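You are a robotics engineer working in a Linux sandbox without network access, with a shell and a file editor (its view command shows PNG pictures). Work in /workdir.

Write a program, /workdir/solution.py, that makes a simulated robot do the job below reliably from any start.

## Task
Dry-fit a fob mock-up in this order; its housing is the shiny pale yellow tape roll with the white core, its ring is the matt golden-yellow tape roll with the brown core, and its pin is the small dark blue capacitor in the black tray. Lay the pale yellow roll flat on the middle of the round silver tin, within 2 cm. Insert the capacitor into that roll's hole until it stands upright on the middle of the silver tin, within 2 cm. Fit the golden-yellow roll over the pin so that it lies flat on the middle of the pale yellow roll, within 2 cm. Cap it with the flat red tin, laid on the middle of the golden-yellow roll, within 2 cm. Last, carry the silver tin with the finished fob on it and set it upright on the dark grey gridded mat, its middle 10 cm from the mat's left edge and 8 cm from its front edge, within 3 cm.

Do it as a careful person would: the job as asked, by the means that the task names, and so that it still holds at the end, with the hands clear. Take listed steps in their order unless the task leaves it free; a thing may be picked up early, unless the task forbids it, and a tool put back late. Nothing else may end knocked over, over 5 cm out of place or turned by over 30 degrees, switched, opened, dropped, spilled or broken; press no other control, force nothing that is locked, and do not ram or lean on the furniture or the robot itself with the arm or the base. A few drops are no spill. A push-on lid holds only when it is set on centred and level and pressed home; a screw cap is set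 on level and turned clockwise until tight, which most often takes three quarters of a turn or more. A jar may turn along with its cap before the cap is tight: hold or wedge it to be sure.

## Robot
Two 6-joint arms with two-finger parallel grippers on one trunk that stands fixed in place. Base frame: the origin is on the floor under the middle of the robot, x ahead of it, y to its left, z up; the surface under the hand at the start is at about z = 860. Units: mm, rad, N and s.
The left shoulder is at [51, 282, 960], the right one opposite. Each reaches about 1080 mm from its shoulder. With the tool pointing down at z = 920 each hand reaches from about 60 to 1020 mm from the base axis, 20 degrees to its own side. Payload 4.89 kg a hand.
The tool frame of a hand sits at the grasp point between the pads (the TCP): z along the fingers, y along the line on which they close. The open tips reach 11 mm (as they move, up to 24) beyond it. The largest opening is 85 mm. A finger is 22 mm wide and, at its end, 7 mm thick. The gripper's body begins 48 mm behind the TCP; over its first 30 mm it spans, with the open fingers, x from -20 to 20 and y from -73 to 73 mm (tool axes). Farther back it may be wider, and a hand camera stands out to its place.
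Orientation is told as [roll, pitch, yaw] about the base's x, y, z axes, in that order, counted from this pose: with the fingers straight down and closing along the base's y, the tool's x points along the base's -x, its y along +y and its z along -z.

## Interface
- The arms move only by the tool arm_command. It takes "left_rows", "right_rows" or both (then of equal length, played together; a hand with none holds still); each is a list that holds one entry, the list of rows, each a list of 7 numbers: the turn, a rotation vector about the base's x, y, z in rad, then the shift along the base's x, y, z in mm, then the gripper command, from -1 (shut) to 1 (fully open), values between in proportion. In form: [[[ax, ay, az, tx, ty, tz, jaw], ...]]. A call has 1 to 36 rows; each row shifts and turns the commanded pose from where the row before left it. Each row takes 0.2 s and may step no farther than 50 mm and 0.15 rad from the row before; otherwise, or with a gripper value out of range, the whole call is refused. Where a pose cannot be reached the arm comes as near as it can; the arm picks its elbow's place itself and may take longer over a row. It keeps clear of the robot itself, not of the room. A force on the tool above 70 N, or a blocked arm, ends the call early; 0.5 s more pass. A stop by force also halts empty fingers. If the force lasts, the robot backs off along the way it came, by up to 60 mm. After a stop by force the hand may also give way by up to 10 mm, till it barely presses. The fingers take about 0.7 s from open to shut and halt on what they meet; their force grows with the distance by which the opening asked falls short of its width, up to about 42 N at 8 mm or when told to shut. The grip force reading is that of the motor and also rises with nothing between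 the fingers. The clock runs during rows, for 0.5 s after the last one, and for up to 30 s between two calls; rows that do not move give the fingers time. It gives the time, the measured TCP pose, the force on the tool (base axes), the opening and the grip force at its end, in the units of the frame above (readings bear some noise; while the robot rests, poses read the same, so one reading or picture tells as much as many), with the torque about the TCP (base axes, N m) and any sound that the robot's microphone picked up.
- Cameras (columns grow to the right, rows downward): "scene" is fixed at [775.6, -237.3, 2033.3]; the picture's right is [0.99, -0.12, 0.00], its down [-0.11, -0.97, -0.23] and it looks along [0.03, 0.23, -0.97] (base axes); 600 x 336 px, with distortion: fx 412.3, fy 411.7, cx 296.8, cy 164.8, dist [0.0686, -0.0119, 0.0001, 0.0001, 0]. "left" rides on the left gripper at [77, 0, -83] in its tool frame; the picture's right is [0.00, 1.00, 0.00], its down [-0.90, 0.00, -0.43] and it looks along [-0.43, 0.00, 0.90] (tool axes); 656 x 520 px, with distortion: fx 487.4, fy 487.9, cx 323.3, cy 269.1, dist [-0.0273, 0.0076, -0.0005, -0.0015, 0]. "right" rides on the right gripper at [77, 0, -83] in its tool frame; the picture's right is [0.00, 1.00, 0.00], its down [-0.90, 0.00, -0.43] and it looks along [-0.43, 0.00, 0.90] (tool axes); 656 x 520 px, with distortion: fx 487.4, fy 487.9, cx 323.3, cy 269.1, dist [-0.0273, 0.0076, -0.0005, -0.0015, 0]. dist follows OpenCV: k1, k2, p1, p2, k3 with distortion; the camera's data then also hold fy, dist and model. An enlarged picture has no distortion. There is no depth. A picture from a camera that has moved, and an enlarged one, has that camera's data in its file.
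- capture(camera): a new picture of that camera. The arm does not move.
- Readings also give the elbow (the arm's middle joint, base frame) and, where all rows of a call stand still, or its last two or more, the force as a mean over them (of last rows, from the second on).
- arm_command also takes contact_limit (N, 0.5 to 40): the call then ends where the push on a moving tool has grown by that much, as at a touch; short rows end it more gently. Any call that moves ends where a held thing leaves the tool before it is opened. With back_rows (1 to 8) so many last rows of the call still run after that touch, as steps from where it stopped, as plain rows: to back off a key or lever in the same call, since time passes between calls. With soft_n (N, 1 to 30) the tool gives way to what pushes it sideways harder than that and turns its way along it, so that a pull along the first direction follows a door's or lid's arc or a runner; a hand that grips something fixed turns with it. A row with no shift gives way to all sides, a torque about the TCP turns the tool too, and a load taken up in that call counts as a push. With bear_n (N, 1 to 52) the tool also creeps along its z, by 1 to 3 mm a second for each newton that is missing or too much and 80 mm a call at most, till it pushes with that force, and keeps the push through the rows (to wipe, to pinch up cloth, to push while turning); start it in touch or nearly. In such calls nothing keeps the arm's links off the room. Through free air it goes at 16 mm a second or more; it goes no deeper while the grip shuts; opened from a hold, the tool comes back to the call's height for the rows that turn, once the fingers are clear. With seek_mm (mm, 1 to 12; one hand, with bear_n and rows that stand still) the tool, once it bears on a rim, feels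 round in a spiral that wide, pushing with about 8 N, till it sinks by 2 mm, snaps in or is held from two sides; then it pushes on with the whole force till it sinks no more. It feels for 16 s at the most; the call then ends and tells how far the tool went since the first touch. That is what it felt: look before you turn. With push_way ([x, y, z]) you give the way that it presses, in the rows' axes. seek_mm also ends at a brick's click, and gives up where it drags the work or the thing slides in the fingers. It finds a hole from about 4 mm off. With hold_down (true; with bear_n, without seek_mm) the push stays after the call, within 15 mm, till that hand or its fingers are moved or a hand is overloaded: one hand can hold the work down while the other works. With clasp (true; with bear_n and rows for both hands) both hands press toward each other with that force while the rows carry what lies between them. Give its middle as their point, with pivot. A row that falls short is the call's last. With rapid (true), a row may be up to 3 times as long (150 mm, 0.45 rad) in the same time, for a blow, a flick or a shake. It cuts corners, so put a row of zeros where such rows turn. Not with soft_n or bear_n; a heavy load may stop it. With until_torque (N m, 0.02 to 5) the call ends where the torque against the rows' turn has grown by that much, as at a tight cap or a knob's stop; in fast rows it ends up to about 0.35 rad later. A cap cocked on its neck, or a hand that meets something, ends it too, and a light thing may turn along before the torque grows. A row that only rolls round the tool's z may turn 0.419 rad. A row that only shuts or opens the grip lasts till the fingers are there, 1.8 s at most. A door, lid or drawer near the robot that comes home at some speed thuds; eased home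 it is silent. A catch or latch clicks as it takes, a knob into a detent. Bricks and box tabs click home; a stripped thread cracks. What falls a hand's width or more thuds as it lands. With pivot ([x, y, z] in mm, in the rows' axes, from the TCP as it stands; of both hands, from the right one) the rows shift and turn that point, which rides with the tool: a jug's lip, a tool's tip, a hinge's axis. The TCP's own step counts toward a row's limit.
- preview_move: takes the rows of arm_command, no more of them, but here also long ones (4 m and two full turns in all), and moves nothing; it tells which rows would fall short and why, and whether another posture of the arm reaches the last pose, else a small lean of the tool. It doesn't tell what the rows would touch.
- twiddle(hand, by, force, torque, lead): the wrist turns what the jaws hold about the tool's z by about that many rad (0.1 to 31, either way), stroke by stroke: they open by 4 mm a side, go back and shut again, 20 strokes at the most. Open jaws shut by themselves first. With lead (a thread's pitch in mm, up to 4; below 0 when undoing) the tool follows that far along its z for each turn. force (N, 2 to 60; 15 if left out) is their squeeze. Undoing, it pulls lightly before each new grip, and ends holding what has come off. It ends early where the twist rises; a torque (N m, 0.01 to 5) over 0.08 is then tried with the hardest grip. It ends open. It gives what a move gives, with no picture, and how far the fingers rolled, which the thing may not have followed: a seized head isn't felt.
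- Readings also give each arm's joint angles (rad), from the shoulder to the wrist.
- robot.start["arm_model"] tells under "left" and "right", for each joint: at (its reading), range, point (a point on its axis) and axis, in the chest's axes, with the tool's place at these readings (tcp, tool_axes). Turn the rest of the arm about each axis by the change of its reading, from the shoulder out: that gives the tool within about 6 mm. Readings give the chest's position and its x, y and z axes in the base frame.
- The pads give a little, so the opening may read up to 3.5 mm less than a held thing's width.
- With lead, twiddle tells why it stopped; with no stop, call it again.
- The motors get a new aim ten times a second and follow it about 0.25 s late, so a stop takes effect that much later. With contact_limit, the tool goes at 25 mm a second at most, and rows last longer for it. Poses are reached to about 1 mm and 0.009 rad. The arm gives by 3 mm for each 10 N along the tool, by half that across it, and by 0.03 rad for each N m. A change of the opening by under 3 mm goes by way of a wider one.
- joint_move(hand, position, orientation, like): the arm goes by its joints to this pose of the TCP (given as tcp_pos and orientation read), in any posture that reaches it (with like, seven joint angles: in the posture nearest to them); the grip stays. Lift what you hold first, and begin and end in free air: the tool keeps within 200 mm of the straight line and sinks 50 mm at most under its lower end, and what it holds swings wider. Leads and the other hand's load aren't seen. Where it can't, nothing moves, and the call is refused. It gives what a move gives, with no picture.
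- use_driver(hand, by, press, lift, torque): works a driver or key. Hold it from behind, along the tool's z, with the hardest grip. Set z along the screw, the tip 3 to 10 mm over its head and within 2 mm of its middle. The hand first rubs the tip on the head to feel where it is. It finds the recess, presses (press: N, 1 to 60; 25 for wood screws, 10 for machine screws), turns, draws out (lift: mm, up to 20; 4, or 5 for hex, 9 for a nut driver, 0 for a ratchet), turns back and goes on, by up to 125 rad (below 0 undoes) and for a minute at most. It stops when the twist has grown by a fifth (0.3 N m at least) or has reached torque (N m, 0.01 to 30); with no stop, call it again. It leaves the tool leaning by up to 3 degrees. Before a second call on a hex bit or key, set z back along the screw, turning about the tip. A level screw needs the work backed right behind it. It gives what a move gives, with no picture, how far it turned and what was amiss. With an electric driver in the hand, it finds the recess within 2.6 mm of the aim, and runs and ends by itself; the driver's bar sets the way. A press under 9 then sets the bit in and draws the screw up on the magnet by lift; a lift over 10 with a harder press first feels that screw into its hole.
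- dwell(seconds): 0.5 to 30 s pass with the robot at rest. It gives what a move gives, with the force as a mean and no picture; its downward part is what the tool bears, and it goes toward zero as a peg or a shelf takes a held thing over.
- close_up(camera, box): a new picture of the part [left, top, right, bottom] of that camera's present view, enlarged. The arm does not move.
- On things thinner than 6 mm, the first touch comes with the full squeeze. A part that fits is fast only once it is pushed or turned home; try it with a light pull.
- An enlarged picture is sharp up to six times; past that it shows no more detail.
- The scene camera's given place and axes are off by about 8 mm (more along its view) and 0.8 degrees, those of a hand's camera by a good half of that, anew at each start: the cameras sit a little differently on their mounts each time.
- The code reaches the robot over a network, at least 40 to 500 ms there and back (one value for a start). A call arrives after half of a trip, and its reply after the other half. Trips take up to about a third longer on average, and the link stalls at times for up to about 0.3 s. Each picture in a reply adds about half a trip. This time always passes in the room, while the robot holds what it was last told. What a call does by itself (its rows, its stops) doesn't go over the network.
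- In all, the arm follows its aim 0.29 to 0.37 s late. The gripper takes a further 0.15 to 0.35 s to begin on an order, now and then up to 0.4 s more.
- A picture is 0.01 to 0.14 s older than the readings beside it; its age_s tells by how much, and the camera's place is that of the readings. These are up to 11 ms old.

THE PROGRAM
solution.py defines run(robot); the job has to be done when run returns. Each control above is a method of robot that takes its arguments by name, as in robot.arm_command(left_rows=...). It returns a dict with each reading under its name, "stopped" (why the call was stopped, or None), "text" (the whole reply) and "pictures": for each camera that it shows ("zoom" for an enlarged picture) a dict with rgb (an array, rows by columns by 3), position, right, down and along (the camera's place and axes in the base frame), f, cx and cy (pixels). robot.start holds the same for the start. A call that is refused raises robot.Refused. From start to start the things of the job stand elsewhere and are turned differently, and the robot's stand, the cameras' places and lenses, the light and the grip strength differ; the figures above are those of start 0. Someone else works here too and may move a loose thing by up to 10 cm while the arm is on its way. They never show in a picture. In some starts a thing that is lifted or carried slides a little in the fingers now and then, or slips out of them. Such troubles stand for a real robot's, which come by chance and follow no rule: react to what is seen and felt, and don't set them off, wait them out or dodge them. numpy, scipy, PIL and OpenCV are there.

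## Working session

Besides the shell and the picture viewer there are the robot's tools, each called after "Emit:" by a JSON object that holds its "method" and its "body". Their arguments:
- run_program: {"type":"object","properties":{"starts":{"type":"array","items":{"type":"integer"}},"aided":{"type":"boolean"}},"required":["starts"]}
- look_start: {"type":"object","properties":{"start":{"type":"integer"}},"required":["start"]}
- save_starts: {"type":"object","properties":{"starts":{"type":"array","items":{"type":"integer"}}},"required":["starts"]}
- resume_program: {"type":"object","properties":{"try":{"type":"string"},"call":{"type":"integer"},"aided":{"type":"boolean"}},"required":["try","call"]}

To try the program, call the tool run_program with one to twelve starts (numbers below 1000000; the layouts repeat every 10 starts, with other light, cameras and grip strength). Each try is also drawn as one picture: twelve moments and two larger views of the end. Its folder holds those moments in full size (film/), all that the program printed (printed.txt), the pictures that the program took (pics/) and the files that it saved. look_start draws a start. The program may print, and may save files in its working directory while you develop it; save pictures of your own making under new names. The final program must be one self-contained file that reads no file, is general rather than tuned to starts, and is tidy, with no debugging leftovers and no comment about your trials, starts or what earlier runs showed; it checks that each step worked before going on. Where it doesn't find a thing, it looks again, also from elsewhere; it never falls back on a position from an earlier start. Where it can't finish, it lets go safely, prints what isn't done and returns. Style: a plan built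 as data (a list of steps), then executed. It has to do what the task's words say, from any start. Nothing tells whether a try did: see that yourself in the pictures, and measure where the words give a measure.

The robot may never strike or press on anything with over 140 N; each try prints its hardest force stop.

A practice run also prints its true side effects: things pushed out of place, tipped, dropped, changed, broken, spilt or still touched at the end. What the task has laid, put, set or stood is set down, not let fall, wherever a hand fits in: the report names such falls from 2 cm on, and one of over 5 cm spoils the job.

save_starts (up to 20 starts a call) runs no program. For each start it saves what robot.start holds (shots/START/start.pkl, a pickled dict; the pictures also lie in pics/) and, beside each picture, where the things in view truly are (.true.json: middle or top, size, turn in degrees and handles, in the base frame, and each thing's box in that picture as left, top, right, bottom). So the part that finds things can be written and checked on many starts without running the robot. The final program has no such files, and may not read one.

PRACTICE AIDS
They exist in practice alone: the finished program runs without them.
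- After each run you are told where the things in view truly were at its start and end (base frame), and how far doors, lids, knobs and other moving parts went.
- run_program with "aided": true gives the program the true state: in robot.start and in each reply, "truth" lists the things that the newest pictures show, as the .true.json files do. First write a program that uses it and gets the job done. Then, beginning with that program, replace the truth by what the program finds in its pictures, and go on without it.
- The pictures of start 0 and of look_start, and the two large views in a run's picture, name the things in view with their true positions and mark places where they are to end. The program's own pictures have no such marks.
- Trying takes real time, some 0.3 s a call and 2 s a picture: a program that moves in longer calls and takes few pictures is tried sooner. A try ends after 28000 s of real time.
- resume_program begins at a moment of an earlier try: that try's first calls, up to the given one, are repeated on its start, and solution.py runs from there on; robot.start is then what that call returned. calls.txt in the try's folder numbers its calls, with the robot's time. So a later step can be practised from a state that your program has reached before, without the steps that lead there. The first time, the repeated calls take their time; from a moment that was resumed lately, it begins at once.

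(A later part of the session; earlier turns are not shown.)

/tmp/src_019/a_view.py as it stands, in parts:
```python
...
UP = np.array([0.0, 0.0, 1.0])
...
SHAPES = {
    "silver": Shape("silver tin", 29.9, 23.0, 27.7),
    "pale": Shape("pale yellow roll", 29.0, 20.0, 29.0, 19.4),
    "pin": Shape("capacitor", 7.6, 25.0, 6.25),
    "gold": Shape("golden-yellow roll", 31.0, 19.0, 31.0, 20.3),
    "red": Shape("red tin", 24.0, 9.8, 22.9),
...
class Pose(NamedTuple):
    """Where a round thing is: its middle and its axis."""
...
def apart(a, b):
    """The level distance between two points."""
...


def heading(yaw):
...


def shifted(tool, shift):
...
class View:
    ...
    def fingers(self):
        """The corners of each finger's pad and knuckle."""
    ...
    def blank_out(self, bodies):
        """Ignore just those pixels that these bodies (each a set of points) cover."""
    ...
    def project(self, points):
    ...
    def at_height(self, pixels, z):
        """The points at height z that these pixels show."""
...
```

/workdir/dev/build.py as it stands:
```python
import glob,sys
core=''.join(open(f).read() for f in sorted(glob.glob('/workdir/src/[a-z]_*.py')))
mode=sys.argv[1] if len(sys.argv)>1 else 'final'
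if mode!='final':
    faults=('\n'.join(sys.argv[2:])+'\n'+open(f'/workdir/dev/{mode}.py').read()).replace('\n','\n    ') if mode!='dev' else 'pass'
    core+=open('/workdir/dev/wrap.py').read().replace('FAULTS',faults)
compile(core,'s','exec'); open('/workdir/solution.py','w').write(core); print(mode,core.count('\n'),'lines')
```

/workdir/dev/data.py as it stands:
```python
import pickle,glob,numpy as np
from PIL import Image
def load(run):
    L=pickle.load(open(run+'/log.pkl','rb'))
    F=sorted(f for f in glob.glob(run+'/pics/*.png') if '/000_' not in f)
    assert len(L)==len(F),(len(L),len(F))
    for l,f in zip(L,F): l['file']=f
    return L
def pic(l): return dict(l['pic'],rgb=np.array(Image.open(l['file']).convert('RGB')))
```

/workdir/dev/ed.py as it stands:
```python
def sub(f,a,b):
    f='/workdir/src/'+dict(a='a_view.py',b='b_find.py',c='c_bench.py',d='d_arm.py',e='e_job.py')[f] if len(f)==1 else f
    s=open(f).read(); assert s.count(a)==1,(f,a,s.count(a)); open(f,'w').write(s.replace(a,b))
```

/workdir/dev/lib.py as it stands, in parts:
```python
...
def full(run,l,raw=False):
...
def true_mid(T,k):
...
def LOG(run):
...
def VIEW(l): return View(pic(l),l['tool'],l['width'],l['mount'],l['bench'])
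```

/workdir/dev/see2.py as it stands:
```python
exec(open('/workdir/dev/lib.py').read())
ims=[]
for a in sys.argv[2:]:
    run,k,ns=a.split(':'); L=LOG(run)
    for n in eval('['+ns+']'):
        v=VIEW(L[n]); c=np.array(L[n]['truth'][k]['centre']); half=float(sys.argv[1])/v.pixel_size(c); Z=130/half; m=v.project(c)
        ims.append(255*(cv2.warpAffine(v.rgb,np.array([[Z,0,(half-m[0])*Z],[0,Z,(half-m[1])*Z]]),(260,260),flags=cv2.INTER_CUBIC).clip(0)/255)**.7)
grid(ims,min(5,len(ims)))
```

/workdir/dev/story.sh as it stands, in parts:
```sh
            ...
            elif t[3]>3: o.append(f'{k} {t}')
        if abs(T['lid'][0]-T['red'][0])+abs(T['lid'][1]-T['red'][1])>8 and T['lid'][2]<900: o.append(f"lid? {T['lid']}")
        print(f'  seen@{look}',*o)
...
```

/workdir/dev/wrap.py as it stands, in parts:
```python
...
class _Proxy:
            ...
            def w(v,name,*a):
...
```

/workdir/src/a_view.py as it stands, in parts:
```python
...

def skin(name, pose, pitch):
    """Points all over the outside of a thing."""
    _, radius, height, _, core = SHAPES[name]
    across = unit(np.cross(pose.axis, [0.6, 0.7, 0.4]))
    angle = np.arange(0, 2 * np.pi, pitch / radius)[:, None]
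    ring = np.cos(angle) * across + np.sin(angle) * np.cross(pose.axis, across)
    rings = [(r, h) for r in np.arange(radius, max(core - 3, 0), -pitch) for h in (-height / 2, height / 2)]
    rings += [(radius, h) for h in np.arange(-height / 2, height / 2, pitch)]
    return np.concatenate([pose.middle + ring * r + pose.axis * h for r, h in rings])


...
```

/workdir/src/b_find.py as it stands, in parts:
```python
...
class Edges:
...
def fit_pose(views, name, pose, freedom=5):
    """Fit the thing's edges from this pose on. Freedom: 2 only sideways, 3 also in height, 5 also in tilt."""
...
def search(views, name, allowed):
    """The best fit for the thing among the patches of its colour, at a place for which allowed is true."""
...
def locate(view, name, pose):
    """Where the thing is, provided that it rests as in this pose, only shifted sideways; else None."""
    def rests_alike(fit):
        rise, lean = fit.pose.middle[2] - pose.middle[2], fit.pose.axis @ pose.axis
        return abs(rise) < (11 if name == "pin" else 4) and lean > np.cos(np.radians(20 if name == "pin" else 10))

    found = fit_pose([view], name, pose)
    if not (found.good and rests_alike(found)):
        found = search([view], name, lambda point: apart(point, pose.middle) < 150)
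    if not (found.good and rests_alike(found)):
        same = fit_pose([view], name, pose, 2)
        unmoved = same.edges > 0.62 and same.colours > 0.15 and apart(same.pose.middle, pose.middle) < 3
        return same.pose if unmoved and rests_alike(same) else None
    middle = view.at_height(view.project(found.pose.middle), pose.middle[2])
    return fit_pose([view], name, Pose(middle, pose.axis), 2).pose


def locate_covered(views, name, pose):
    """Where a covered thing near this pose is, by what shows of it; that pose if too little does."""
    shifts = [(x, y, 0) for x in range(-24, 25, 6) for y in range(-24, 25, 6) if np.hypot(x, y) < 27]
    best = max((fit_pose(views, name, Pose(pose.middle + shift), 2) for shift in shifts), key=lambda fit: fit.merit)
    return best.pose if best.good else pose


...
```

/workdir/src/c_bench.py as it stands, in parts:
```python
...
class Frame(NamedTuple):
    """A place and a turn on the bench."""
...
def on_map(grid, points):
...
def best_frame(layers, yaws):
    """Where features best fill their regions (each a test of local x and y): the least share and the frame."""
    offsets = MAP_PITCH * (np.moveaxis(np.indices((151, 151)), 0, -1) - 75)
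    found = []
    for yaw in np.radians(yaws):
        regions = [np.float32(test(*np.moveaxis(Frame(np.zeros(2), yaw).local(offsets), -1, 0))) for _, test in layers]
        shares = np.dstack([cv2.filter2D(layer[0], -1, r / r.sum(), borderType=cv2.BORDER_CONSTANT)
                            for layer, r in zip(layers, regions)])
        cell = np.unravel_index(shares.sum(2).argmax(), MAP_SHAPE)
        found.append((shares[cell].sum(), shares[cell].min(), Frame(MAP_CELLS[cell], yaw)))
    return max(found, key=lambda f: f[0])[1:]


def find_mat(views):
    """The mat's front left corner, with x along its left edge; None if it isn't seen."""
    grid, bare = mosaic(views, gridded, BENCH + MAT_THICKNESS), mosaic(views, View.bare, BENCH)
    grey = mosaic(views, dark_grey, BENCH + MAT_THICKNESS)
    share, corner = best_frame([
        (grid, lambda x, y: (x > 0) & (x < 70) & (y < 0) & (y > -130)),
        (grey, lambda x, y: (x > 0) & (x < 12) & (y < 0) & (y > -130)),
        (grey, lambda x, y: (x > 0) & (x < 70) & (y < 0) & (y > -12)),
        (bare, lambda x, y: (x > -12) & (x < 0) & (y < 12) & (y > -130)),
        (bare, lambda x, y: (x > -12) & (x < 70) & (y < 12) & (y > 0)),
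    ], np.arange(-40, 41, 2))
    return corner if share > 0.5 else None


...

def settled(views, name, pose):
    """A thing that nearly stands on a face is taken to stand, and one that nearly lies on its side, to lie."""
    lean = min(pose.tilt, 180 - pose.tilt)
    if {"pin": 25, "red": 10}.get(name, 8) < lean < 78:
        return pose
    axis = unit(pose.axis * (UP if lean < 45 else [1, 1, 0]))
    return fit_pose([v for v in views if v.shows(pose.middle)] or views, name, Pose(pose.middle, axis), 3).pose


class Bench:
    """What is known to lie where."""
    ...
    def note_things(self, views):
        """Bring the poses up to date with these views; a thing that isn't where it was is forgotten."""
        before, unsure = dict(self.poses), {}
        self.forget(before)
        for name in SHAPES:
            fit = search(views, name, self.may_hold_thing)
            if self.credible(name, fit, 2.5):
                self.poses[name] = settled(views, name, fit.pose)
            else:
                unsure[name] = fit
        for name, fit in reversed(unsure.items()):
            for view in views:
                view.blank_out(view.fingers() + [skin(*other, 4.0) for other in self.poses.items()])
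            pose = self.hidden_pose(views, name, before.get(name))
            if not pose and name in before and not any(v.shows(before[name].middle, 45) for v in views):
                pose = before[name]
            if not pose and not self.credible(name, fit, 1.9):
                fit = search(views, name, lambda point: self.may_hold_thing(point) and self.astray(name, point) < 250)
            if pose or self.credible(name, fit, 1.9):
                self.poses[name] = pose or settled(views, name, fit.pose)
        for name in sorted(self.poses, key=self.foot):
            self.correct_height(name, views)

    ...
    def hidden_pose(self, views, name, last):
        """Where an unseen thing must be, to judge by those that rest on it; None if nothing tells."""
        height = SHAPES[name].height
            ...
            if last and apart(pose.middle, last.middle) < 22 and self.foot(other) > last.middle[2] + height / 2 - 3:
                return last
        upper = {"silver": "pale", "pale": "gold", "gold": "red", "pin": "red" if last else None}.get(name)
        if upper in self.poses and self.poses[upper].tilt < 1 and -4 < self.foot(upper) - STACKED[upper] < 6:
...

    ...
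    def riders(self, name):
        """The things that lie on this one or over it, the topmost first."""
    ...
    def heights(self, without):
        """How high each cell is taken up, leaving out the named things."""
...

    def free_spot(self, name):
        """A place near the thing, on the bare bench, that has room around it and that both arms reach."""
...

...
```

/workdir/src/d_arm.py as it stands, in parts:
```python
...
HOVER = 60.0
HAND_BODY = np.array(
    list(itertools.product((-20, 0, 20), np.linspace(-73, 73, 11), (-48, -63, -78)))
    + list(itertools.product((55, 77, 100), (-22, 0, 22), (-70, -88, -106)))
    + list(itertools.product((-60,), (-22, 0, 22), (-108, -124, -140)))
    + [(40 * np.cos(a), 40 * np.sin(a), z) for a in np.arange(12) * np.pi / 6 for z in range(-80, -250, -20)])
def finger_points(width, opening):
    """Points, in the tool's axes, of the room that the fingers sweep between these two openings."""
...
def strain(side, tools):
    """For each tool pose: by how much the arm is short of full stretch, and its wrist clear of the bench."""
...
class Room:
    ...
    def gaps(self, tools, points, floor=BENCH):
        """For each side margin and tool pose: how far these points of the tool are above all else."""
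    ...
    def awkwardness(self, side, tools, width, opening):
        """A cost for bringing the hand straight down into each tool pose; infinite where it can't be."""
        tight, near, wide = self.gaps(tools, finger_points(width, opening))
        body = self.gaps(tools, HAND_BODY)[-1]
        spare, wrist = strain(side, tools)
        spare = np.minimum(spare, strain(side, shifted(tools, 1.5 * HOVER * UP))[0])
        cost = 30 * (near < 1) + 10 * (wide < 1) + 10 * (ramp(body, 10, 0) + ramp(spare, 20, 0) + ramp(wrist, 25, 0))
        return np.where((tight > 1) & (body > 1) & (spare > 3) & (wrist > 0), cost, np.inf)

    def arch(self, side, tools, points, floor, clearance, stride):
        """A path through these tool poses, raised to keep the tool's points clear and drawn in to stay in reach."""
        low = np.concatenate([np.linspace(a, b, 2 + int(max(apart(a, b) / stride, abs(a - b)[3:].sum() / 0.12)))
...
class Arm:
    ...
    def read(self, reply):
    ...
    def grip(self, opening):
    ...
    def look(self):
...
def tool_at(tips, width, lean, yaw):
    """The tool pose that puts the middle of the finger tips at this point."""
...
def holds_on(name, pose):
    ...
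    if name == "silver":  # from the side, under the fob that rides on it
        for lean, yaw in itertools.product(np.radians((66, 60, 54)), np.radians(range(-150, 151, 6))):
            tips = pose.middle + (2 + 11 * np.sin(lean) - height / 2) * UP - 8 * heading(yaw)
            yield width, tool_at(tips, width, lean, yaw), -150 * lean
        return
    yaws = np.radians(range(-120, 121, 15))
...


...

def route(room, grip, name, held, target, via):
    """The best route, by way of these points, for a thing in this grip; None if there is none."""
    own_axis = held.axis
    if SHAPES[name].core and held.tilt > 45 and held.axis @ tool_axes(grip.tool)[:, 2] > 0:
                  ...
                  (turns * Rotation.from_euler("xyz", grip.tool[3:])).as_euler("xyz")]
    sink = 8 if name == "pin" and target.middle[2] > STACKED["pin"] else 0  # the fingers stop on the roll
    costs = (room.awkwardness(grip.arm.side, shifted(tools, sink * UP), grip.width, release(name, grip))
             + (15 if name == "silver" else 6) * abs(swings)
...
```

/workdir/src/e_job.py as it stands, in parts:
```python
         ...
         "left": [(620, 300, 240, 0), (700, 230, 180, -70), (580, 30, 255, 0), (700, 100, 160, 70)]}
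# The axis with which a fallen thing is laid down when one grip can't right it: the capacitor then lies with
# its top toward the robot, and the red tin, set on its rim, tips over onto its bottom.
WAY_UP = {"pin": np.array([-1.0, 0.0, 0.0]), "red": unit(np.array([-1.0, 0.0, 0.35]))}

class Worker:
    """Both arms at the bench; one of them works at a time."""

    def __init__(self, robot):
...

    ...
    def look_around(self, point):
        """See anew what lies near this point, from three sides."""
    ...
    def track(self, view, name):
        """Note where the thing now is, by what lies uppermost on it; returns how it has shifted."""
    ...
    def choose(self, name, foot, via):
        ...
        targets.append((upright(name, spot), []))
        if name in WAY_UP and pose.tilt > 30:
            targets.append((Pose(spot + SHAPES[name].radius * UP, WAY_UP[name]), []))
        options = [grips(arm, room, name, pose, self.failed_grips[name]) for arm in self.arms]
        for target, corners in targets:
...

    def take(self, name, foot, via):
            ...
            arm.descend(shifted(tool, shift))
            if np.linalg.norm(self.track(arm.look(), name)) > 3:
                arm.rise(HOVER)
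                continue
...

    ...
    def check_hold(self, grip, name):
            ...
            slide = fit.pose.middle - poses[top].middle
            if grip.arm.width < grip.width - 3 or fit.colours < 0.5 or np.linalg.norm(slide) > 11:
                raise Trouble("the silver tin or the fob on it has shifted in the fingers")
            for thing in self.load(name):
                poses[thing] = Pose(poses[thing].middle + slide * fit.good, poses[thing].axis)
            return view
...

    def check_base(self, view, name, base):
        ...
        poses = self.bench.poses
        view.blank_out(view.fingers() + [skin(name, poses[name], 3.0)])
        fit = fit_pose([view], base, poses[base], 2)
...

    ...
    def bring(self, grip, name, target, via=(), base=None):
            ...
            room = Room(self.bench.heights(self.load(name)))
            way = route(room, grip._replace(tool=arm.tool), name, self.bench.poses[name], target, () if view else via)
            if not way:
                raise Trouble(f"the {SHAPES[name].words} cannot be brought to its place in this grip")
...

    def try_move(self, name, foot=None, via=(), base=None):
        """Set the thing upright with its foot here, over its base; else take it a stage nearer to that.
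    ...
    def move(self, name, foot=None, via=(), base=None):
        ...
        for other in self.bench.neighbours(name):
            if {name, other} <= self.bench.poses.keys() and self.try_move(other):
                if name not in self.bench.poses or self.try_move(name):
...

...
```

```bash
cd /workdir && awk '/look 46/{p=1} p{print} /look 53/{exit}' runs/023_start52/out.txt | grep " red\|Troub\|look" | cut -c1-150 | head -30; bash dev/story.sh 023s52 | grep "cost" | tail -11 | cut -c1-60; python3 dev/see2.py 70 023s52:gold:43,45,46,47,52; python3 - <<'EOF'
import glob,re,numpy as np
m=[]
for f in sorted(glob.glob('runs/0[12][0-9]*/out.txt')):
    if int(f[5:8])<15: continue
    L=open(f).read().split('\n')
    for i,l in enumerate(L):
        r=re.search(r'locate_held red \(3,\).* e([\d.]+) c(-?[\d.]+)',l)
        if r and not L[i+1].startswith('Trouble'): m.append((float(r[1]),float(r[2]),f[5:16]))
print(len(m),sorted(m)[:12])
EOF
```

```text
      look 46
       fit_pose red () [961.8 122.7 880. ] t41 e0.68 c0.98
       fit_pose red (2,) [959.7 122.  882.4] t42 e0.77 c0.95
      look 47
       fit_pose red () [938.9 126.4 893.7] t43 e0.25 c-0.00
       search red () None
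       fit_pose red (2,) [963.6 121.7 882.4] t42 e0.15 c0.00
Trouble: the red tin is not seen where it should be
      look 48
      look 49
      look 50
       search red () [959.3 122.3 882.6] t42 e0.81 c0.96
  CHOOSE red ('left', 'cost 149 [953.1 122.2 905. ] [  0.  -36.    0.6] open 71 ->', '[676. 136. 884.] t71') 0.2s
      look 51
       fit_pose red () [964.9 121.7 879. ] t39 e0.83 c0.97
       fit_pose red (2,) [959.7 122.7 882.6] t42 e0.93 c0.80
      look 52
       fit_pose red () [958.6 122.4 884.2] t38 e0.11 c0.00
       search red () None
       fit_pose red (2,) [959.9 121.5 882.6] t42 e0.00 c0.00
Trouble: the red tin is not seen where it should be
      look 53
  red left cost 140 [958 122 905] [ 0 -24 0]  -> [676 136 88
  red left cost 149 [953 122 905 ] [ 0 -36 0]  -> [676 136 8
  red left cost 160 [958 122 905] [ 0 -24 0]  -> [676 136 88
  red left cost 169 [953 122 905] [ 0 -36 0]  -> [676 136 88
  red left cost 189 [953 122 904] [ 0 -36 0]  -> [676 136 88
  red left cost 180 [958 122 905] [ 0 -24 0]  -> [676 136 88
  red left cost 209 [953 122 905 ] [ 0 -36 0]  -> [676 136 8
  red left cost 200 [958 122 905] [ 0 -24 0]  -> [676 136 88
  red left cost 229 [953 122 905] [ 0 -36 0]  -> [676 136 88
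  red left cost 220 [958 122 905] [ 0 -24 0]  -> [676 136 88
  red left cost 249 [953 122 905] [ 0 -36 0]  -> [676 136 88
287 [(0.48, 0.6, '023_start52'), (0.71, 0.83, '015_start29'), (0.74, 0.81, '023_start55'), (0.74, 0.91, '022_start46'), (0.74, 0.95, '015_start29'), (0.75, 0.86, '023_start55'), (0.75, 0.89, '015_start27'), (0.75, 0.91, '022_start46'), (0.75, 0.94, '023_start52'), (0.75, 0.94, '023_start52'), (0.75, 0.94, '023_start52'), (0.75, 0.94, '023_start52')]
```

View /tmp/m.png

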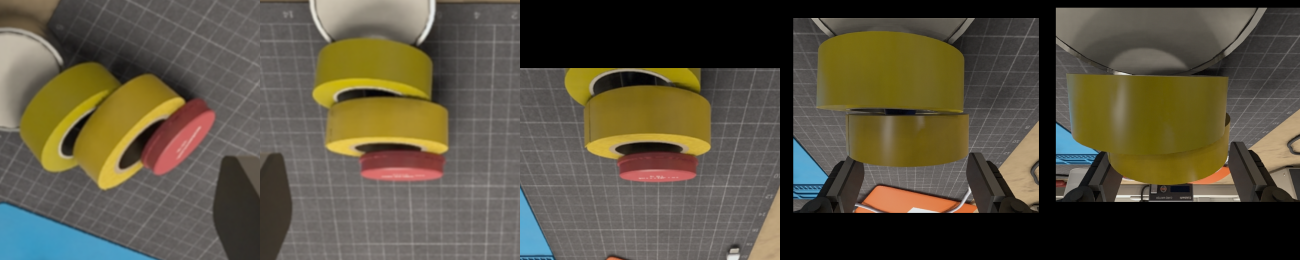

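```bash
cd /workdir && python3 - <<'EOF'
exec(open('dev/ed.py').read())
a=open('src/e_job.py').read(); i=a.index('# The axis with which'); j=a.index('\n\nclass Worker'); open('src/e_job.py','w').write(a[:i]+a[j:])
sub('e','''        if name in WAY_UP and pose.tilt > 30:
            targets.append((Pose(spot + SHAPES[name].radius * UP, WAY_UP[name]), []))
''','''        if pose.tilt > 30:  # from there the capacitor can be stood up, and the others tip onto their bottoms
            targets.append((leaning(name, spot, 90 if name == "pin" else min(pose.tilt, 70)), []))
''')
sub('c','''def settled(''','''def leaning(name, foot, tilt):
    """The thing on its rim, with its top turned by so many degrees toward the robot."""
    sine, cosine = np.sin(np.radians(tilt)), np.cos(np.radians(tilt))
    rise = SHAPES[name].radius * sine + SHAPES[name].height / 2 * cosine
    return Pose(foot + rise * UP, np.array([-sine, 0, cosine]))


def settled(''')
sub('e','or fit.colours < 0.5 or np','or not fit.good or np')
sub('e','slide * fit.good,','slide,')
sub('c','''    def free_spot(self, name):''','''    def in_sight(self, view, name):
        """Whether nothing else that is known stands between the camera and the thing."""
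        ray = np.linspace(self.poses[name].middle, view.place, 100)
        return (ray[:, 2] > on_map(self.heights([name] + self.riders(name)), ray)).all()

    def free_spot(self, name):''')
sub('e','''            if np.linalg.norm(self.track(arm.look(), name)) > 3:
''','''            view = arm.look()
            if self.bench.in_sight(view, name) and np.linalg.norm(self.track(view, name)) > 3:
''')
sub('a','''def skin(name, pose, pitch):
    """Points all over the outside of a thing."""
''','''def hoops(name, pose, pitch):
    """Circles of points all over the outside of a thing."""
''')
sub('a','''    rings = [(r, h) for r in np.arange(radius, max(core - 3, 0), -pitch) for h in (-height / 2, height / 2)]
    rings += [(radius, h) for h in np.arange(-height / 2, height / 2, pitch)]
    return np.concatenate([pose.middle + ring * r + pose.axis * h for r, h in rings])
''','''    rings = [(r, h) for r in (core, *np.arange(radius, core, -pitch)) for h in (-height / 2, height / 2)]
    rings += [(radius, h) for h in np.arange(-height / 2, height / 2, pitch)]
    return np.array([pose.middle + ring * r + pose.axis * h for r, h in rings])


def skin(name, pose, pitch):
    return hoops(name, pose, pitch).reshape(-1, 3)


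def wedges(name, pose):
    """The thing cut into convex pieces, each a set of points."""
    cuts = hoops(name, pose, 4.0).swapaxes(0, 1)
    return list(np.concatenate([cuts, np.roll(cuts, 1, 0)], 1))
''')
sub('c','''view.fingers() + [skin(*other, 4.0) for other in self.poses.items()])''','''sum((wedges(*other) for other in self.poses.items()), view.fingers()))''')
sub('e','''view.fingers() + [skin(name, poses[name], 3.0)])''','''view.fingers() + [skin(name, poses[name], 3.0)])''')
EOF
python3 dev/t_things.py 021s37:144 023s55:62 023s47:57 018s37:42 023s52:45; grep -m1 -B3 "look 43" runs/023_start52/out.txt | cut -c1-100;  python3 dev/build.py dev
```

```text
021s37 144 3s silver [-2 -1  0] t0/0 pale [-1  0  0] t0/0 pin [0 0 0] t0/0 gold [-1  0  0] t0/0 red [0 0 0] t0/0 sil-pale 1.0
023s55 62 2s silver ? pale ? pin ? gold ? red [0 0 0] t0/0 sil-pale 1.0
023s47 57 7s silver [-1 -1  0] t0/0 pale [0 0 0] t0/0 pin [0 1 0] t0/0 gold [0 0 0] t0/0 red [1 1 0] t0/0 sil-pale 1.0
018s37 42 5s silver [0 0 0] t0/0 pale [-1  0  0] t0/0 pin [0 0 0] t0/1 gold [0 0 0] t0/0 red [ 0  1 -1] t180/180 sil-pale 17.0
023s52 45 7s silver [-1 -1  1] t0/3 pale [0 0 0] t39/40 pin ? gold [ 0 -1  0] t44/44 red [1 0 1] t42/43 sil-pale 39.0
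        truth red [959.0, 122.0, 881.0] 43
        truth lid [961.0, 122.0, 883.0] 43
    127 196.4 l 34 [860.4, 156.5, 1018.0] [ -0.  -0. -63.] w 84.9 0.0 F [-0.3, 0.0, -0.3] 
      look 43
dev 1476 lines
```

Emit:
{"method": "resume_program", "body": {"try": "023_start52", "call": 125, "aided": true}}

```text
start 52: the program ran to its end; ended at 315 s after 56 calls; force stops 0; side effects: flux tin tipped; insulating tape tipped; heat tape tipped; heat tape doesn't lie flat; picture: runs/024_start52/film.png
truly, at the start (base frame, mm): heat tape roll middle [727.0, -10.0, 870.0], turned 179.0 degrees; alcohol pad tin middle [720.0, 83.0, 871.0], turned -140.0 degrees; capacitor middle [770.0, 280.0, 879.0], turned -90.0 degrees; insulating tape middle [707.0, -210.0, 869.0], turned -22.0 degrees; flux tin middle [750.0, -290.0, 864.0], turned -90.0 degrees; gridded bench mat middle [1094.0, -87.0, 861.0], turned -90.0 degrees; flux tin lid middle [750.0, -290.0, 867.0], turned -90.0 degrees; antistatic tray middle [770.0, 280.0, 871.0], turned -90.0 degrees
truly, at the end (base frame, mm): heat tape roll middle [902.0, 111.0, 888.0], turned -162.0 degrees; alcohol pad tin middle [863.0, 113.0, 873.0], turned -136.0 degrees; insulating tape middle [930.0, 118.0, 890.0], turned -17.0 degrees; flux tin middle [959.0, 122.0, 881.0], turned -84.0 degrees; gridded bench mat middle [1094.0, -87.0, 861.0], turned -90.0 degrees; antistatic tray middle [770.0, 280.0, 871.0], turned -90.0 degrees
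truly, parts that move: disc hub turns from 0 (shut) to 360 (open) degrees: -0 at the start, -0 to -0 on the way, -0 at the end; fan rotor turns from 0 (shut) to 360 (open) degrees: 0 at the start, 0 to 0 on the way, 0 at the end; reset lever turns from 0 (shut) to 22 (open) degrees: -0 at the start, -0 to -0 on the way, -0 at the end; fan push switch slides from 0 (shut) to 3 (open) mm: -0 at the start, -0 to -0 on the way, -0 at the end
Giving up: the bench with the gridded mat is not to be made out
Not done: lay the pale yellow roll on the silver tin; stand the capacitor in that roll's hole; fit the golden-
```

```bash
cd /workdir && bash dev/story.sh 024s52 | cut -c1-170 | head -60
```

```text
== 024s52
  seen@7 pale (902, 111, 888, 40) pin LOST (908, 113, 886, 76) gold LOST (930, 118, 890, 44) red LOST (959, 122, 881, 43)
  seen@15 pale (902, 111, 888, 40) pin LOST (908, 113, 886, 76) gold (930, 118, 890, 44) red (959, 122, 881, 43)
  seen@23 pale (902, 111, 888, 40) pin LOST (908, 113, 886, 76) gold (930, 118, 890, 44) red (959, 122, 881, 43)
Giving up: the bench with the gridded mat is not to be made out @23
Not done: lay the pale yellow roll on the silver tin; stand the capacitor in that roll's h @23
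```

```bash
cd /workdir && cat > dev/t_mat2.py <<'EOF'
exec(open('/workdir/dev/lib.py').read())
import re
from multiprocessing import Pool
bf=best_frame; last=[]
def best_frame(l,y):
    r=bf(l,y); last[:]=r; return r
def job(d):
    cv2.setNumThreads(1); L=LOG(d); out=[]; looks=[]; sets=[]; prev=0
    for t in open(d+'/out.txt'):
        m=re.match(r'\s+look (\d+)',t)
        if m: looks.append(int(m[1]))
        if 'KNOWN' in t: sets.append(looks[-8:] if len(looks) in (8,16,24) and len(looks)-prev==8 else looks[-3:]); prev=len(looks)
        if 'CHOOSE silver' in t: sets.append(looks[-1:])
    for s in sets[:7]:
        find_mat([VIEW(L[i]) for i in s]); c=np.array(L[-1]['truth']['mat']['centre'][:2])+[-225,300]
        out.append((round(float(last[0]),2),round(float(apart(last[1].origin,c))),round(np.degrees(last[1].yaw)),d[5:],s[0],len(s)))
    return out
R=sum(Pool(2).map(job,sorted(sum((glob.glob('runs/'+a+'*') for a in sys.argv[1:]),[]))),[])
print('right',sorted(r for r in R if r[1]<8)[:6]); print('sweeps',sorted(r for r in R if r[5]==8)[:5]); print('wrong',sorted(r for r in R if r[1]>=8 or abs(r[2])>2)[-5:])
EOF
python3 dev/t_mat2.py 022 023 024 018; python3 - <<'EOF'
exec(open('dev/ed.py').read())
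sub('c','(x < 12) & (y < 0) & (y > -130)','(x < 12) & (y < 0) & (y > -220)')
sub('c','(x < 0) & (y < 12) & (y > -130)','(x < 0) & (y < 12) & (y > -220)')
EOF
python3 dev/t_mat2.py 022 023 024 018
```

```text
right [(0.51, 1, 0, '023_start47', 76, 1), (0.51, 1, 0, '023_start55', 49, 3), (0.52, 1, 0, '023_start55', 57, 3), (0.54, 3, 0, '018_start39', 32, 3), (0.55, 1, 0, '023_start47', 55, 3), (0.55, 1, 0, '023_start47', 63, 3)]
sweeps [(0.06, 211, 0, '024_start52', 0, 8), (0.06, 212, 0, '024_start52', 16, 8), (0.07, 125, 0, '024_start52', 8, 8), (0.89, 1, 0, '023_start47', 0, 8), (0.9, 1, 0, '018_start35', 0, 8)]
wrong [(0.15, 453, 0, '018_start38', 28, 3), (0.15, 465, 0, '022_start49', 20, 3), (0.15, 469, 0, '023_start55', 26, 3), (0.16, 129, 0, '018_start38', 22, 3), (0.16, 455, 0, '018_start38', 33, 3)]
right [(0.51, 1, 0, '023_start47', 76, 1), (0.51, 1, 0, '023_start55', 49, 3), (0.52, 1, 0, '023_start55', 57, 3), (0.54, 3, 0, '018_start39', 32, 3), (0.55, 1, 0, '023_start47', 55, 3), (0.55, 1, 0, '023_start47', 63, 3)]
sweeps [(0.06, 125, 0, '024_start52', 8, 8), (0.06, 211, 0, '024_start52', 0, 8), (0.06, 212, 0, '024_start52', 16, 8), (0.89, 1, 0, '023_start47', 0, 8), (0.9, 1, 0, '018_start35', 0, 8)]
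wrong [(0.15, 133, 0, '023_start55', 60, 3), (0.15, 355, 0, '018_start39', 10, 3), (0.15, 449, 0, '023_start55', 26, 3), (0.15, 459, 0, '022_start49', 20, 3), (0.16, 129, 0, '018_start38', 22, 3)]
```

```bash
cd /workdir && python3 - <<'EOF'
exec(open('dev/ed.py').read())
sub('c','shares.sum(2).argmax()','shares.prod(2).argmax()')
sub('c','shares[cell].sum(), ','shares[cell].prod(), ')
EOF
python3 dev/t_mat2.py 022 023 024 018 016 012; python3 dev/build.py dev
```

```text
right [(0.39, 1, 0, '012_start25', 12, 3), (0.42, 1, 0, '022_start45', 49, 1), (0.44, 1, 0, '022_start45', 47, 3), (0.49, 1, 0, '024_start52', 0, 8), (0.5, 1, 0, '023_start52', 43, 3), (0.5, 1, 0, '024_start52', 8, 8)]
sweeps [(0.06, 212, 0, '024_start52', 16, 8), (0.49, 1, 0, '024_start52', 0, 8), (0.5, 1, 0, '024_start52', 8, 8), (0.89, 1, 0, '023_start47', 0, 8), (0.89, 3, 0, '012_start32', 0, 8)]
wrong [(0.41, 351, 20, '018_start39', 10, 3), (0.41, 389, 20, '018_start37', 64, 3), (0.42, 445, 26, '018_start38', 28, 3), (0.43, 432, 20, '018_start38', 33, 3), (0.44, 492, 30, '023_start55', 26, 3)]
dev 1476 lines
```

Emit:
{"method": "resume_program", "body": {"try": "023_start52", "call": 125, "aided": true}}

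```text
start 52: the program ran to its end; ended at 319 s after 56 calls; force stops 0; side effects: flux tin tipped; insulating tape tipped; heat tape tipped; heat tape doesn't lie flat; picture: runs/025_start52/film.png
truly, at the start (base frame, mm): heat tape roll middle [727.0, -10.0, 870.0], turned 179.0 degrees; alcohol pad tin middle [720.0, 83.0, 871.0], turned -140.0 degrees; capacitor middle [770.0, 280.0, 879.0], turned -90.0 degrees; insulating tape middle [707.0, -210.0, 869.0], turned -22.0 degrees; flux tin middle [750.0, -290.0, 864.0], turned -90.0 degrees; gridded bench mat middle [1094.0, -87.0, 861.0], turned -90.0 degrees; flux tin lid middle [750.0, -290.0, 867.0], turned -90.0 degrees; antistatic tray middle [770.0, 280.0, 871.0], turned -90.0 degrees
truly, at the end (base frame, mm): heat tape roll middle [902.0, 111.0, 888.0], turned -162.0 degrees; alcohol pad tin middle [863.0, 113.0, 873.0], turned -136.0 degrees; insulating tape middle [930.0, 118.0, 890.0], turned -17.0 degrees; flux tin middle [959.0, 122.0, 881.0], turned -84.0 degrees; gridded bench mat middle [1094.0, -87.0, 861.0], turned -90.0 degrees; antistatic tray middle [770.0, 280.0, 871.0], turned -90.0 degrees
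truly, parts that move: reset lever turns from 0 (shut) to 22 (open) degrees: -0 at the start, -0 to -0 on the way, -0 at the end; fan push switch slides from 0 (shut) to 3 (open) mm: -0 at the start, -0 to -0 on the way, -0 at the end; fan rotor turns from 0 (shut) to 360 (open) degrees: 0 at the start, 0 to 0 on the way, 0 at the end; disc hub turns from 0 (shut) to 360 (open) degrees: -0 at the start, -0 to -0 on the way, -0 at the end
Giving up: the bench with the gridded mat is not to be made out
Not done: lay the pale yellow roll on the silver tin; stand the capacitor in that roll's hole; fit the golden-
```

```bash
cd /workdir && bash dev/story.sh 025s52 | cut -c1-170 | head -60
```

```text
== 025s52Traceback (most recent call last):
  File "<stdin>", line 11, in <module>
KeyError: 'pin'
```

```bash
cd /workdir && python3 - <<'EOF'
exec(open('dev/ed.py').read())
sub('c','shares.prod(2).argmax()','shares.sum(2).argmax()')
sub('c','shares[cell].prod(), ','shares[cell].sum(), ')
sub('dev/story.sh','t=T[k]',"t=T.get(k,(0,0,0,0))")
sub('dev/story.sh',"if abs(T['lid']","if 'lid' in T and abs(T['lid']")
EOF
cat > dev/mem.py <<'EOF'
init=Bench.__init__
def init2(b):
    init(b); b.mat=Frame(np.array(MAT,float),0.0); b.last_seen={k:np.array([*AT,880.]) for k in SHAPES}
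Bench.__init__=init2
sw=Worker.sweep; first=[1]
def sw2(w,wanted):
    if first: first.pop(); sw(w,[]); w.look_around(np.array([*AT,880.])); return True
    return sw(w,wanted)
Worker.sweep=sw2
EOF
python3 dev/build.py mem "MAT=(869,213)" "AT=(895,113)"
```

```text
mem 1487 lines
```

Emit:
{"method": "resume_program", "body": {"try": "023_start52", "call": 125, "aided": true}}

```text
start 52: the program ran to its end; ended at 2166 s after 1161 calls; force stops 0; side effects: none; picture: runs/026_start52/film.png
truly, at the start (base frame, mm): heat tape roll middle [727.0, -10.0, 870.0], turned 179.0 degrees; alcohol pad tin middle [720.0, 83.0, 871.0], turned -140.0 degrees; capacitor middle [770.0, 280.0, 879.0], turned -90.0 degrees; insulating tape middle [707.0, -210.0, 869.0], turned -22.0 degrees; flux tin middle [750.0, -290.0, 864.0], turned -90.0 degrees; gridded bench mat middle [1094.0, -87.0, 861.0], turned -90.0 degrees; flux tin lid middle [750.0, -290.0, 867.0], turned -90.0 degrees; antistatic tray middle [770.0, 280.0, 871.0], turned -90.0 degrees
truly, at the end (base frame, mm): heat tape roll middle [859.0, 113.0, 895.0], turned -165.0 degrees; alcohol pad tin middle [862.0, 113.0, 873.0], turned -135.0 degrees; capacitor middle [666.0, 18.0, 875.0], turned -172.0 degrees; insulating tape middle [698.0, 111.0, 869.0], turned -15.0 degrees; gridded bench mat middle [1094.0, -87.0, 861.0], turned -90.0 degrees; antistatic tray middle [770.0, 280.0, 871.0], turned -90.0 degrees
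truly, parts that move: reset lever turns from 0 (shut) to 22 (open) degrees: -0 at the start, -0 to -0 on the way, -0 at the end; fan push switch slides from 0 (shut) to 3 (open) mm: -0 at the start, -0 to -0 on the way, -0 at the end; fan rotor turns from 0 (shut) to 360 (open) degrees: 0 at the start, 0 to 0 on the way, 0 at the end; disc hub turns from 0 (shut) to 360 (open) degrees: -0 at the start, -0 to -0 on the way, -0 at the end
ought to its place in this grip
Trouble: no hand can get at the silver tin
Trouble: no hand can get at the silver tin
Trouble: the golden-yellow roll cannot be brought to its place in this grip
Trouble: the capacitor cannot be brought to its place in this grip
Trouble: the red tin is not seen where it should be
Trouble: the golden-yellow roll cannot be brought to its place in this grip
Not done: stand the capacitor in that roll's hole; fit the golden-yellow roll over the pin; cap the fob with t
```

```bash
cd /workdir && bash dev/story.sh 026s52 | cut -c1-170 | head -50
```

```text
== 026s52
  seen@7 pale (902, 111, 888, 40) pin LOST (908, 113, 886, 76) gold LOST (930, 118, 890, 44) red LOST (959, 122, 881, 43)
  seen@10 pale (902, 111, 888, 40) pin LOST (908, 113, 886, 76) gold (930, 118, 890, 44) red (959, 122, 881, 43)
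  pale None @10
  gold left cost 111 [929 117 903] [ 0 -24 1]  -> [766 16 888] t44 @10
  seen@17 pale (902, 111, 888, 40) pin OFF [920, 114, 898, 129] true (907, 113, 886, 76) red OFF [960, 122, 882, 42] true (952, 121, 866, 0)
  seen@20 pale (902, 111, 888, 40) pin LOST (907, 113, 886, 76)
  pale left cost 77 [899 111 901 ] [ 0 -12 -1]  -> [710 96 886] t40 @20
  seen@27 pin LOST (910, 85, 870, 90)
  seen@30 pin (910, 85, 870, 90)
  pale left cost 2 [712 96 883] [0 0 0]  -> [863 112 893 ] t0 @30
  pin left cost 126 [903 91 889] [ 0 -18 -43]  -> [710 94 867] t90 @35
Trouble: the capacitor is not seen where it should be @36
  seen@39 pin (910, 85, 870, 90)
  pin left cost 136 [903 92 889] [ 0 18 135]  -> [710 94 867] t90 @39
  seen@46 pin (714, 97, 868, 90)
  pin left cost 81 [711 95 888] [0 0 6]  -> [666 30 867] t90 @46
  seen@53 pin (664, 30, 868, 90)
  pin left cost 115 [654 29 888] [ 0 -30 1]  -> [666 104 872] t0 @53
Trouble: the capacitor is not seen where it should be @55
  seen@58 pin (664, 30, 868, 90)
  pin right cost 120 [654 29 888] [ 0 -30 1]  -> [666 104 872] t0 @58
Trouble: the capacitor cannot be brought to its place in this grip @62
  seen@65
  pin left cost 14 [664 105 901 ] [ 0 -6 0]  -> [858 114 895] t0 @65
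  gold left cost 1 [768 15 881] [0 0 0]  -> [857 115 912] t0 @70
  red left cost 39 [946 124 887] [ 0 -18 -30]  -> [853 114 926] t0 @75
  silver None @81
  red left cost 11 [850 113 948] [ 0 -6 0]  -> [748 44 864] t0 @81
  seen@89 silver OFF [856, 112, 872, 0] true (862, 113, 873, 3)
  silver None @89
  gold left cost 5 [852 114 924] [0 0 0]  -> [692 116 869] t0 @89
Trouble: the golden-yellow roll cannot be brought to its place in this grip @93
  seen@96 silver OFF [856, 112, 872, 0] true (862, 113, 873, 3) pin LOST (853, 116, 900, 3)
  seen@99 silver OFF [856, 112, 872, 0] true (862, 113, 873, 3)
  gold left cost 2 [691 115 881] [0 0 0]  -> [854 115 912] t0 @99
  red left cost 11 [745 44 886] [ 0 -6 0]  -> [852 115 926] t0 @104
  silver None @110
  red left cost 11 [850 113 948] [ 0 -6 0]  -> [748 44 864] t0 @110
  seen@118 silver OFF [853, 113, 872, 0] true (862, 113, 873, 3)
  silver None @118
  gold left cost 5 [851 115 924] [0 0 0]  -> [692 116 869] t0 @118
Trouble: the golden-yellow roll cannot be brought to its place in this grip @122
  seen@125 silver OFF [853, 113, 872, 0] true (862, 113, 873, 3) pin LOST (852, 116, 900, 3)
  seen@128 silver OFF [853, 113, 872, 0] true (862, 113, 873, 3)
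  gold left cost 2 [692 115 881] [0 0 0]  -> [852 115 912] t0 @128
  red left cost 11 [746 44 886] [ 0 -6 0]  -> [852 114 926] t0 @133
  silver None @139
  red left cost 11 [850 112 948] [ 0 -6 0]  -> [748 44 864] t0 @139
  seen@147 silver OFF [853, 113, 872, 0] true (862, 113, 873, 3)
```

```bash
cd /workdir && for r in "90 94" "60 63"; do set -- $r; awk "/look $1\$/{p=1} p{print} /Trouble/{if(p)exit}" runs/026_start52/out.txt | grep -v "truth \(lid\|pale\|silver\)\|fit_pose" | cut -c1-110 | tail -14; echo; done; grep -A3 "look 36$\|look 55$" runs/026_start52/out.txt | cut -c1-100; python3 dev/see2.py 45 026s52:gold:92,93 026s52:pin:36,55,62
```

```text
    299 749.6 l 1 [853.7, 114.6, 925.0] [0. 0. 0.] w 84.9 0.0 F [-0.6, -0.2, 0.6] 
      look 91
    301 751.3 l 1 [853.7, 114.6, 925.0] [0. 0. 0.] w 59.9 2.1 F [0.6, -0.2, 0.2] 
        truth gold [852.0, 114.0, 914.0] 3
    302 752.6 l 1 [853.7, 114.6, 925.2] [0. 0. 0.] w 59.9 29.7 F [-0.1, 0.5, 0.3] 
    303 753.7 l 2 [853.6, 114.5, 945.7] [0. 0. 0.] w 59.9 30.4 F [-0.5, 0.6, 0.2] 
        truth gold [852.0, 115.0, 934.0] 3
      look 92
       locate_held gold () [852.  114.2 935.1] t3 e0.93 c0.70
    305 756.3 l 9 [693.5, 116.6, 917.2] [0. 0. 0.] w 59.9 30.1 F [-0.3, 0.2, -0.9] 
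        truth gold [692.0, 117.0, 906.0] 3
      look 93
       locate_held gold () [691.9 116.3 907.3] t3 e0.92 c0.73
Trouble: the golden-yellow roll cannot be brought to its place in this grip

      look 60
       search pin () [665.1  30.7 870.1] t89 e1.00 c0.26
    196 574.1 r 1 [657.1, 30.9, 888.3] [  0. -30.   1.] w 15.4 9.9 F [0.3, -0.4, -0.1] 
        truth pin [664.0, 31.0, 868.0] 90
    197 575.4 r 1 [657.2, 30.9, 888.2] [  0. -30.   1.] w 15.4 27.5 F [0.0, 0.3, 0.0] 
    198 576.8 r 3 [657.4, 30.9, 925.1] [  0. -30.   1.] w 15.4 28.7 F [-0.6, -0.6, -0.7] 
        truth pin [664.0, 31.0, 905.0] 90
      look 61
       locate_held pin () [666.   31.8 906.3] t88 e0.84 c0.48
    200 581.8 r 21 [680.5, 90.0, 923.2] [  0.  60. -49.] w 15.4 27.2 F [-1.0, -0.2, -1.1] 
        truth pin [667.0, 105.0, 917.0] 1
      look 62
       locate_held pin () [668.5 104.8 914.5] t1 e0.93 c0.80
Trouble: the capacitor cannot be brought to its place in this grip

      look 36
       fit_pose pin () [906.1  88.9 874.3] t102 e0.56 c0.37
       search pin () [905.8  89.4 880.8] t54 e0.46 c0.84
       fit_pose pin (2,) [908.1  86.9 869.6] t90 e0.50 c0.40
--
      look 55
       fit_pose pin () [663.2  29.9 869.5] t89 e0.99 c0.22
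       search pin () [678.3  30.2 865.2] t6 e0.74 c0.14
       fit_pose pin (2,) [667.8  30.3 867.6] t90 e0.59 c0.36
```

View /tmp/m.png

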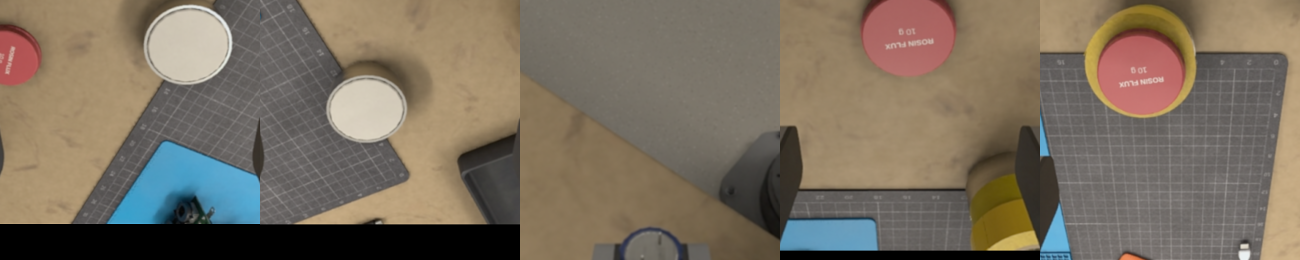

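```bash
cd /workdir && python3 - <<'EOF'
exec(open('dev/ed.py').read())
sub('dev/data.py',"F=sorted(f for f in glob.glob(run+'/pics/*.png') if '/000_' not in f)","F=sorted((f for f in glob.glob(run+'/pics/*.png') if '/000_' not in f),key=lambda f:int(f.split('/')[-1].split('_')[0]))")
sub('d','''def route(room, grip, name, held, target, via):
    """The best route, by way of these points, for a thing in this grip; None if there is none."""
''','''def route(room, grip, name, held, target, via, slack=0.0):
    """The best route, by way of these points, for a thing in this grip; None if there is none.

    At the target the fingers may touch down before the thing does, by the slack.
    """
''')
sub('d','''STACKED["pin"] else 0  #''','''STACKED["pin"] else 0  #''')
sub('d','shifted(tools, sink * UP)','shifted(tools, (sink + slack) * UP)')
sub('e','''            way = route(room, grip._replace(tool=arm.tool), name, self.bench.poses[name], target, () if view else via)
''','''            held = self.bench.poses[name]
            way = route(room, grip._replace(tool=arm.tool), name, held, target, () if view else via, slack=3.5)
''')
sub('d','''        for lean, yaw in itertools.product(np.radians((66, 60, 54)), np.radians(range(-150, 151, 6))):
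            tips = pose.middle + (2 + 11 * np.sin(lean) - height / 2) * UP - 8 * heading(yaw)
            yield width, tool_at(tips, width, lean, yaw), -150 * lean
''','''        for lean, yaw, gap in itertools.product(np.radians((66, 60, 54)), np.radians(range(-150, 151, 6)), (2, 4)):
            tips = pose.middle + (gap + 11 * np.sin(lean) - height / 2) * UP - 8 * heading(yaw)
            yield width, tool_at(tips, width, lean, yaw), 15 * gap - 150 * lean
''')
sub('e','''            if {name, other} <= self.bench.poses.keys() and self.try_move(other):''','''            if {name, other} <= self.bench.poses.keys() and other not in self.load(name) and self.try_move(other):''')
a=open('src/b_find.py').read(); i=a.index('    found = fit_pose([view], name, pose)\n'); j=a.index('    middle = view.at_height(view.project(found')
a=a[:i]+'''    found = nearest = fit_pose([view], name, pose)
    if not (found.good and rests_alike(found)):
        found = search([view], name, lambda point: apart(point, pose.middle) < 150)
    if not (found.good and rests_alike(found)):
        faintly_there = any(fit.edges > 0.62 and fit.colours > 0.15 and apart(fit.pose.middle, pose.middle) < 3
                            for fit in filter(rests_alike, (nearest, fit_pose([view], name, pose, 2))))
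        return pose if faintly_there else None
'''+a[j:]
open('src/b_find.py','w').write(a)
sub('c','''                return last
''','''                return last if name == "pin" else locate_covered(views, name, last)
''')
sub('b','Pose(pose.middle + shift), 2) for shift in shifts), key=lambda fit: fit.merit)','Pose(pose.middle + shift, pose.axis), 2) for shift in shifts),\n               key=lambda fit: fit.merit)')
EOF
cat > dev/t_cov.py <<'EOF'
exec(open('/workdir/dev/lib.py').read())
from multiprocessing import Pool
def job(d):
    cv2.setNumThreads(1)
    if 'All steps are done' not in open(d+'/out.txt').read(): return ''
    L=LOG(d); T=L[-1]['truth']; V=[VIEW(l) for l in L[-3:]]; P={k:Pose(true_mid(T,k)) for k in ('red','gold')}; o=d[5:]
    for k in ('pale','silver'):
        for v in V: v.blank_out(sum((wedges(*x) for x in P.items()),v.fingers()))
        t=Pose(true_mid(T,k)); g=Pose(t.middle+[1.5,1.5,0]); P[k]=locate_covered(V,k,g); o+=' '+('-' if P[k] is g else f'{apart(P[k].middle,t.middle):.0f}')
    return o+'|'
print(*Pool(2).map(job,sorted(sum((glob.glob('runs/'+a+'*') for a in sys.argv[1:]),[]))))
EOF
python3 dev/t_cov.py 012 015 016 017 018 022 023; python3 dev/t_choose.py | grep -v "at goal"
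```

```text
012_start23 - 1| 012_start24 - -| 012_start25 - -| 012_start26 1 -| 012_start32 1 -| 015_start27 - -| 015_start28 - -| 015_start29 - -| 016_start30 - 1|  016_start33 1 -| 017_start31 - -| 017_start34 - -| 017_start36 - -| 018_start35 - -|  018_start38 1 -| 018_start39 - -| 018_start40 - -| 022_start44 1 1|  022_start46 0 -| 022_start49 - -| 023_start47 1 -|  023_start55 0 1|
018s40 silver l cost -137+25 open 85 [66. 72.]->[66. 87.] lift 21 direct 14s
016s31 silver l cost -136+26 open 85 [66. 54.]->[66. 74.] lift 21 direct 8s
012s32 silver l cost -114+20 open 85 [60. 96.]->[60. 96.] lift 20 direct 3s
016s33 silver l cost -135+28 open 85 [66. 60.]->[66. 85.] lift 21 direct 18s
022s44 silver l cost -129+30 open 85 [66. 48.]->[66. 83.] lift 21 direct 18s
022s45 silver l cost -138+29 open 85 [66. 48.]->[66. 78.] lift 21 direct 14s
022s46 silver l cost -135+30 open 85 [66. 48.]->[66. 83.] lift 21 direct 13s
018s37 silver l cost -136+27 open 85 [66. 78.]->[66. 93.] lift 21 direct 2s
018s38 silver l cost -136+22 open 85 [66. 72.]->[66. 77.] lift 21 direct 2s
022s49 silver l cost -114+20 open 85 [60. 90.]->[60. 90.] lift 20 direct 11s
```

```bash
cd /workdir && python3 - <<'EOF'
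exec(open('dev/ed.py').read())
sub('d','''        tight, near, wide = self.gaps(tools, finger_points(width, opening))
        body = self.gaps(tools, HAND_BODY)[-1]
        spare, wrist = strain(side, tools)
        spare = np.minimum(spare, strain(side, shifted(tools, 1.5 * HOVER * UP))[0])
''','''        spare, wrist = strain(side, tools)
        spare = np.minimum(spare, strain(side, shifted(tools, 1.5 * HOVER * UP))[0])
        if spare.max() < 0:
            return np.full(len(tools), np.inf)
        tight, near, wide = self.gaps(tools, finger_points(width, opening))
        body = self.gaps(tools, HAND_BODY)[-1]
''')
EOF
python3 dev/build.py drop "VICTIMS=['pin','pin','red','gold','pale']" "FRAC=(0.5,1.0)"
```

```text
drop 1504 lines
```

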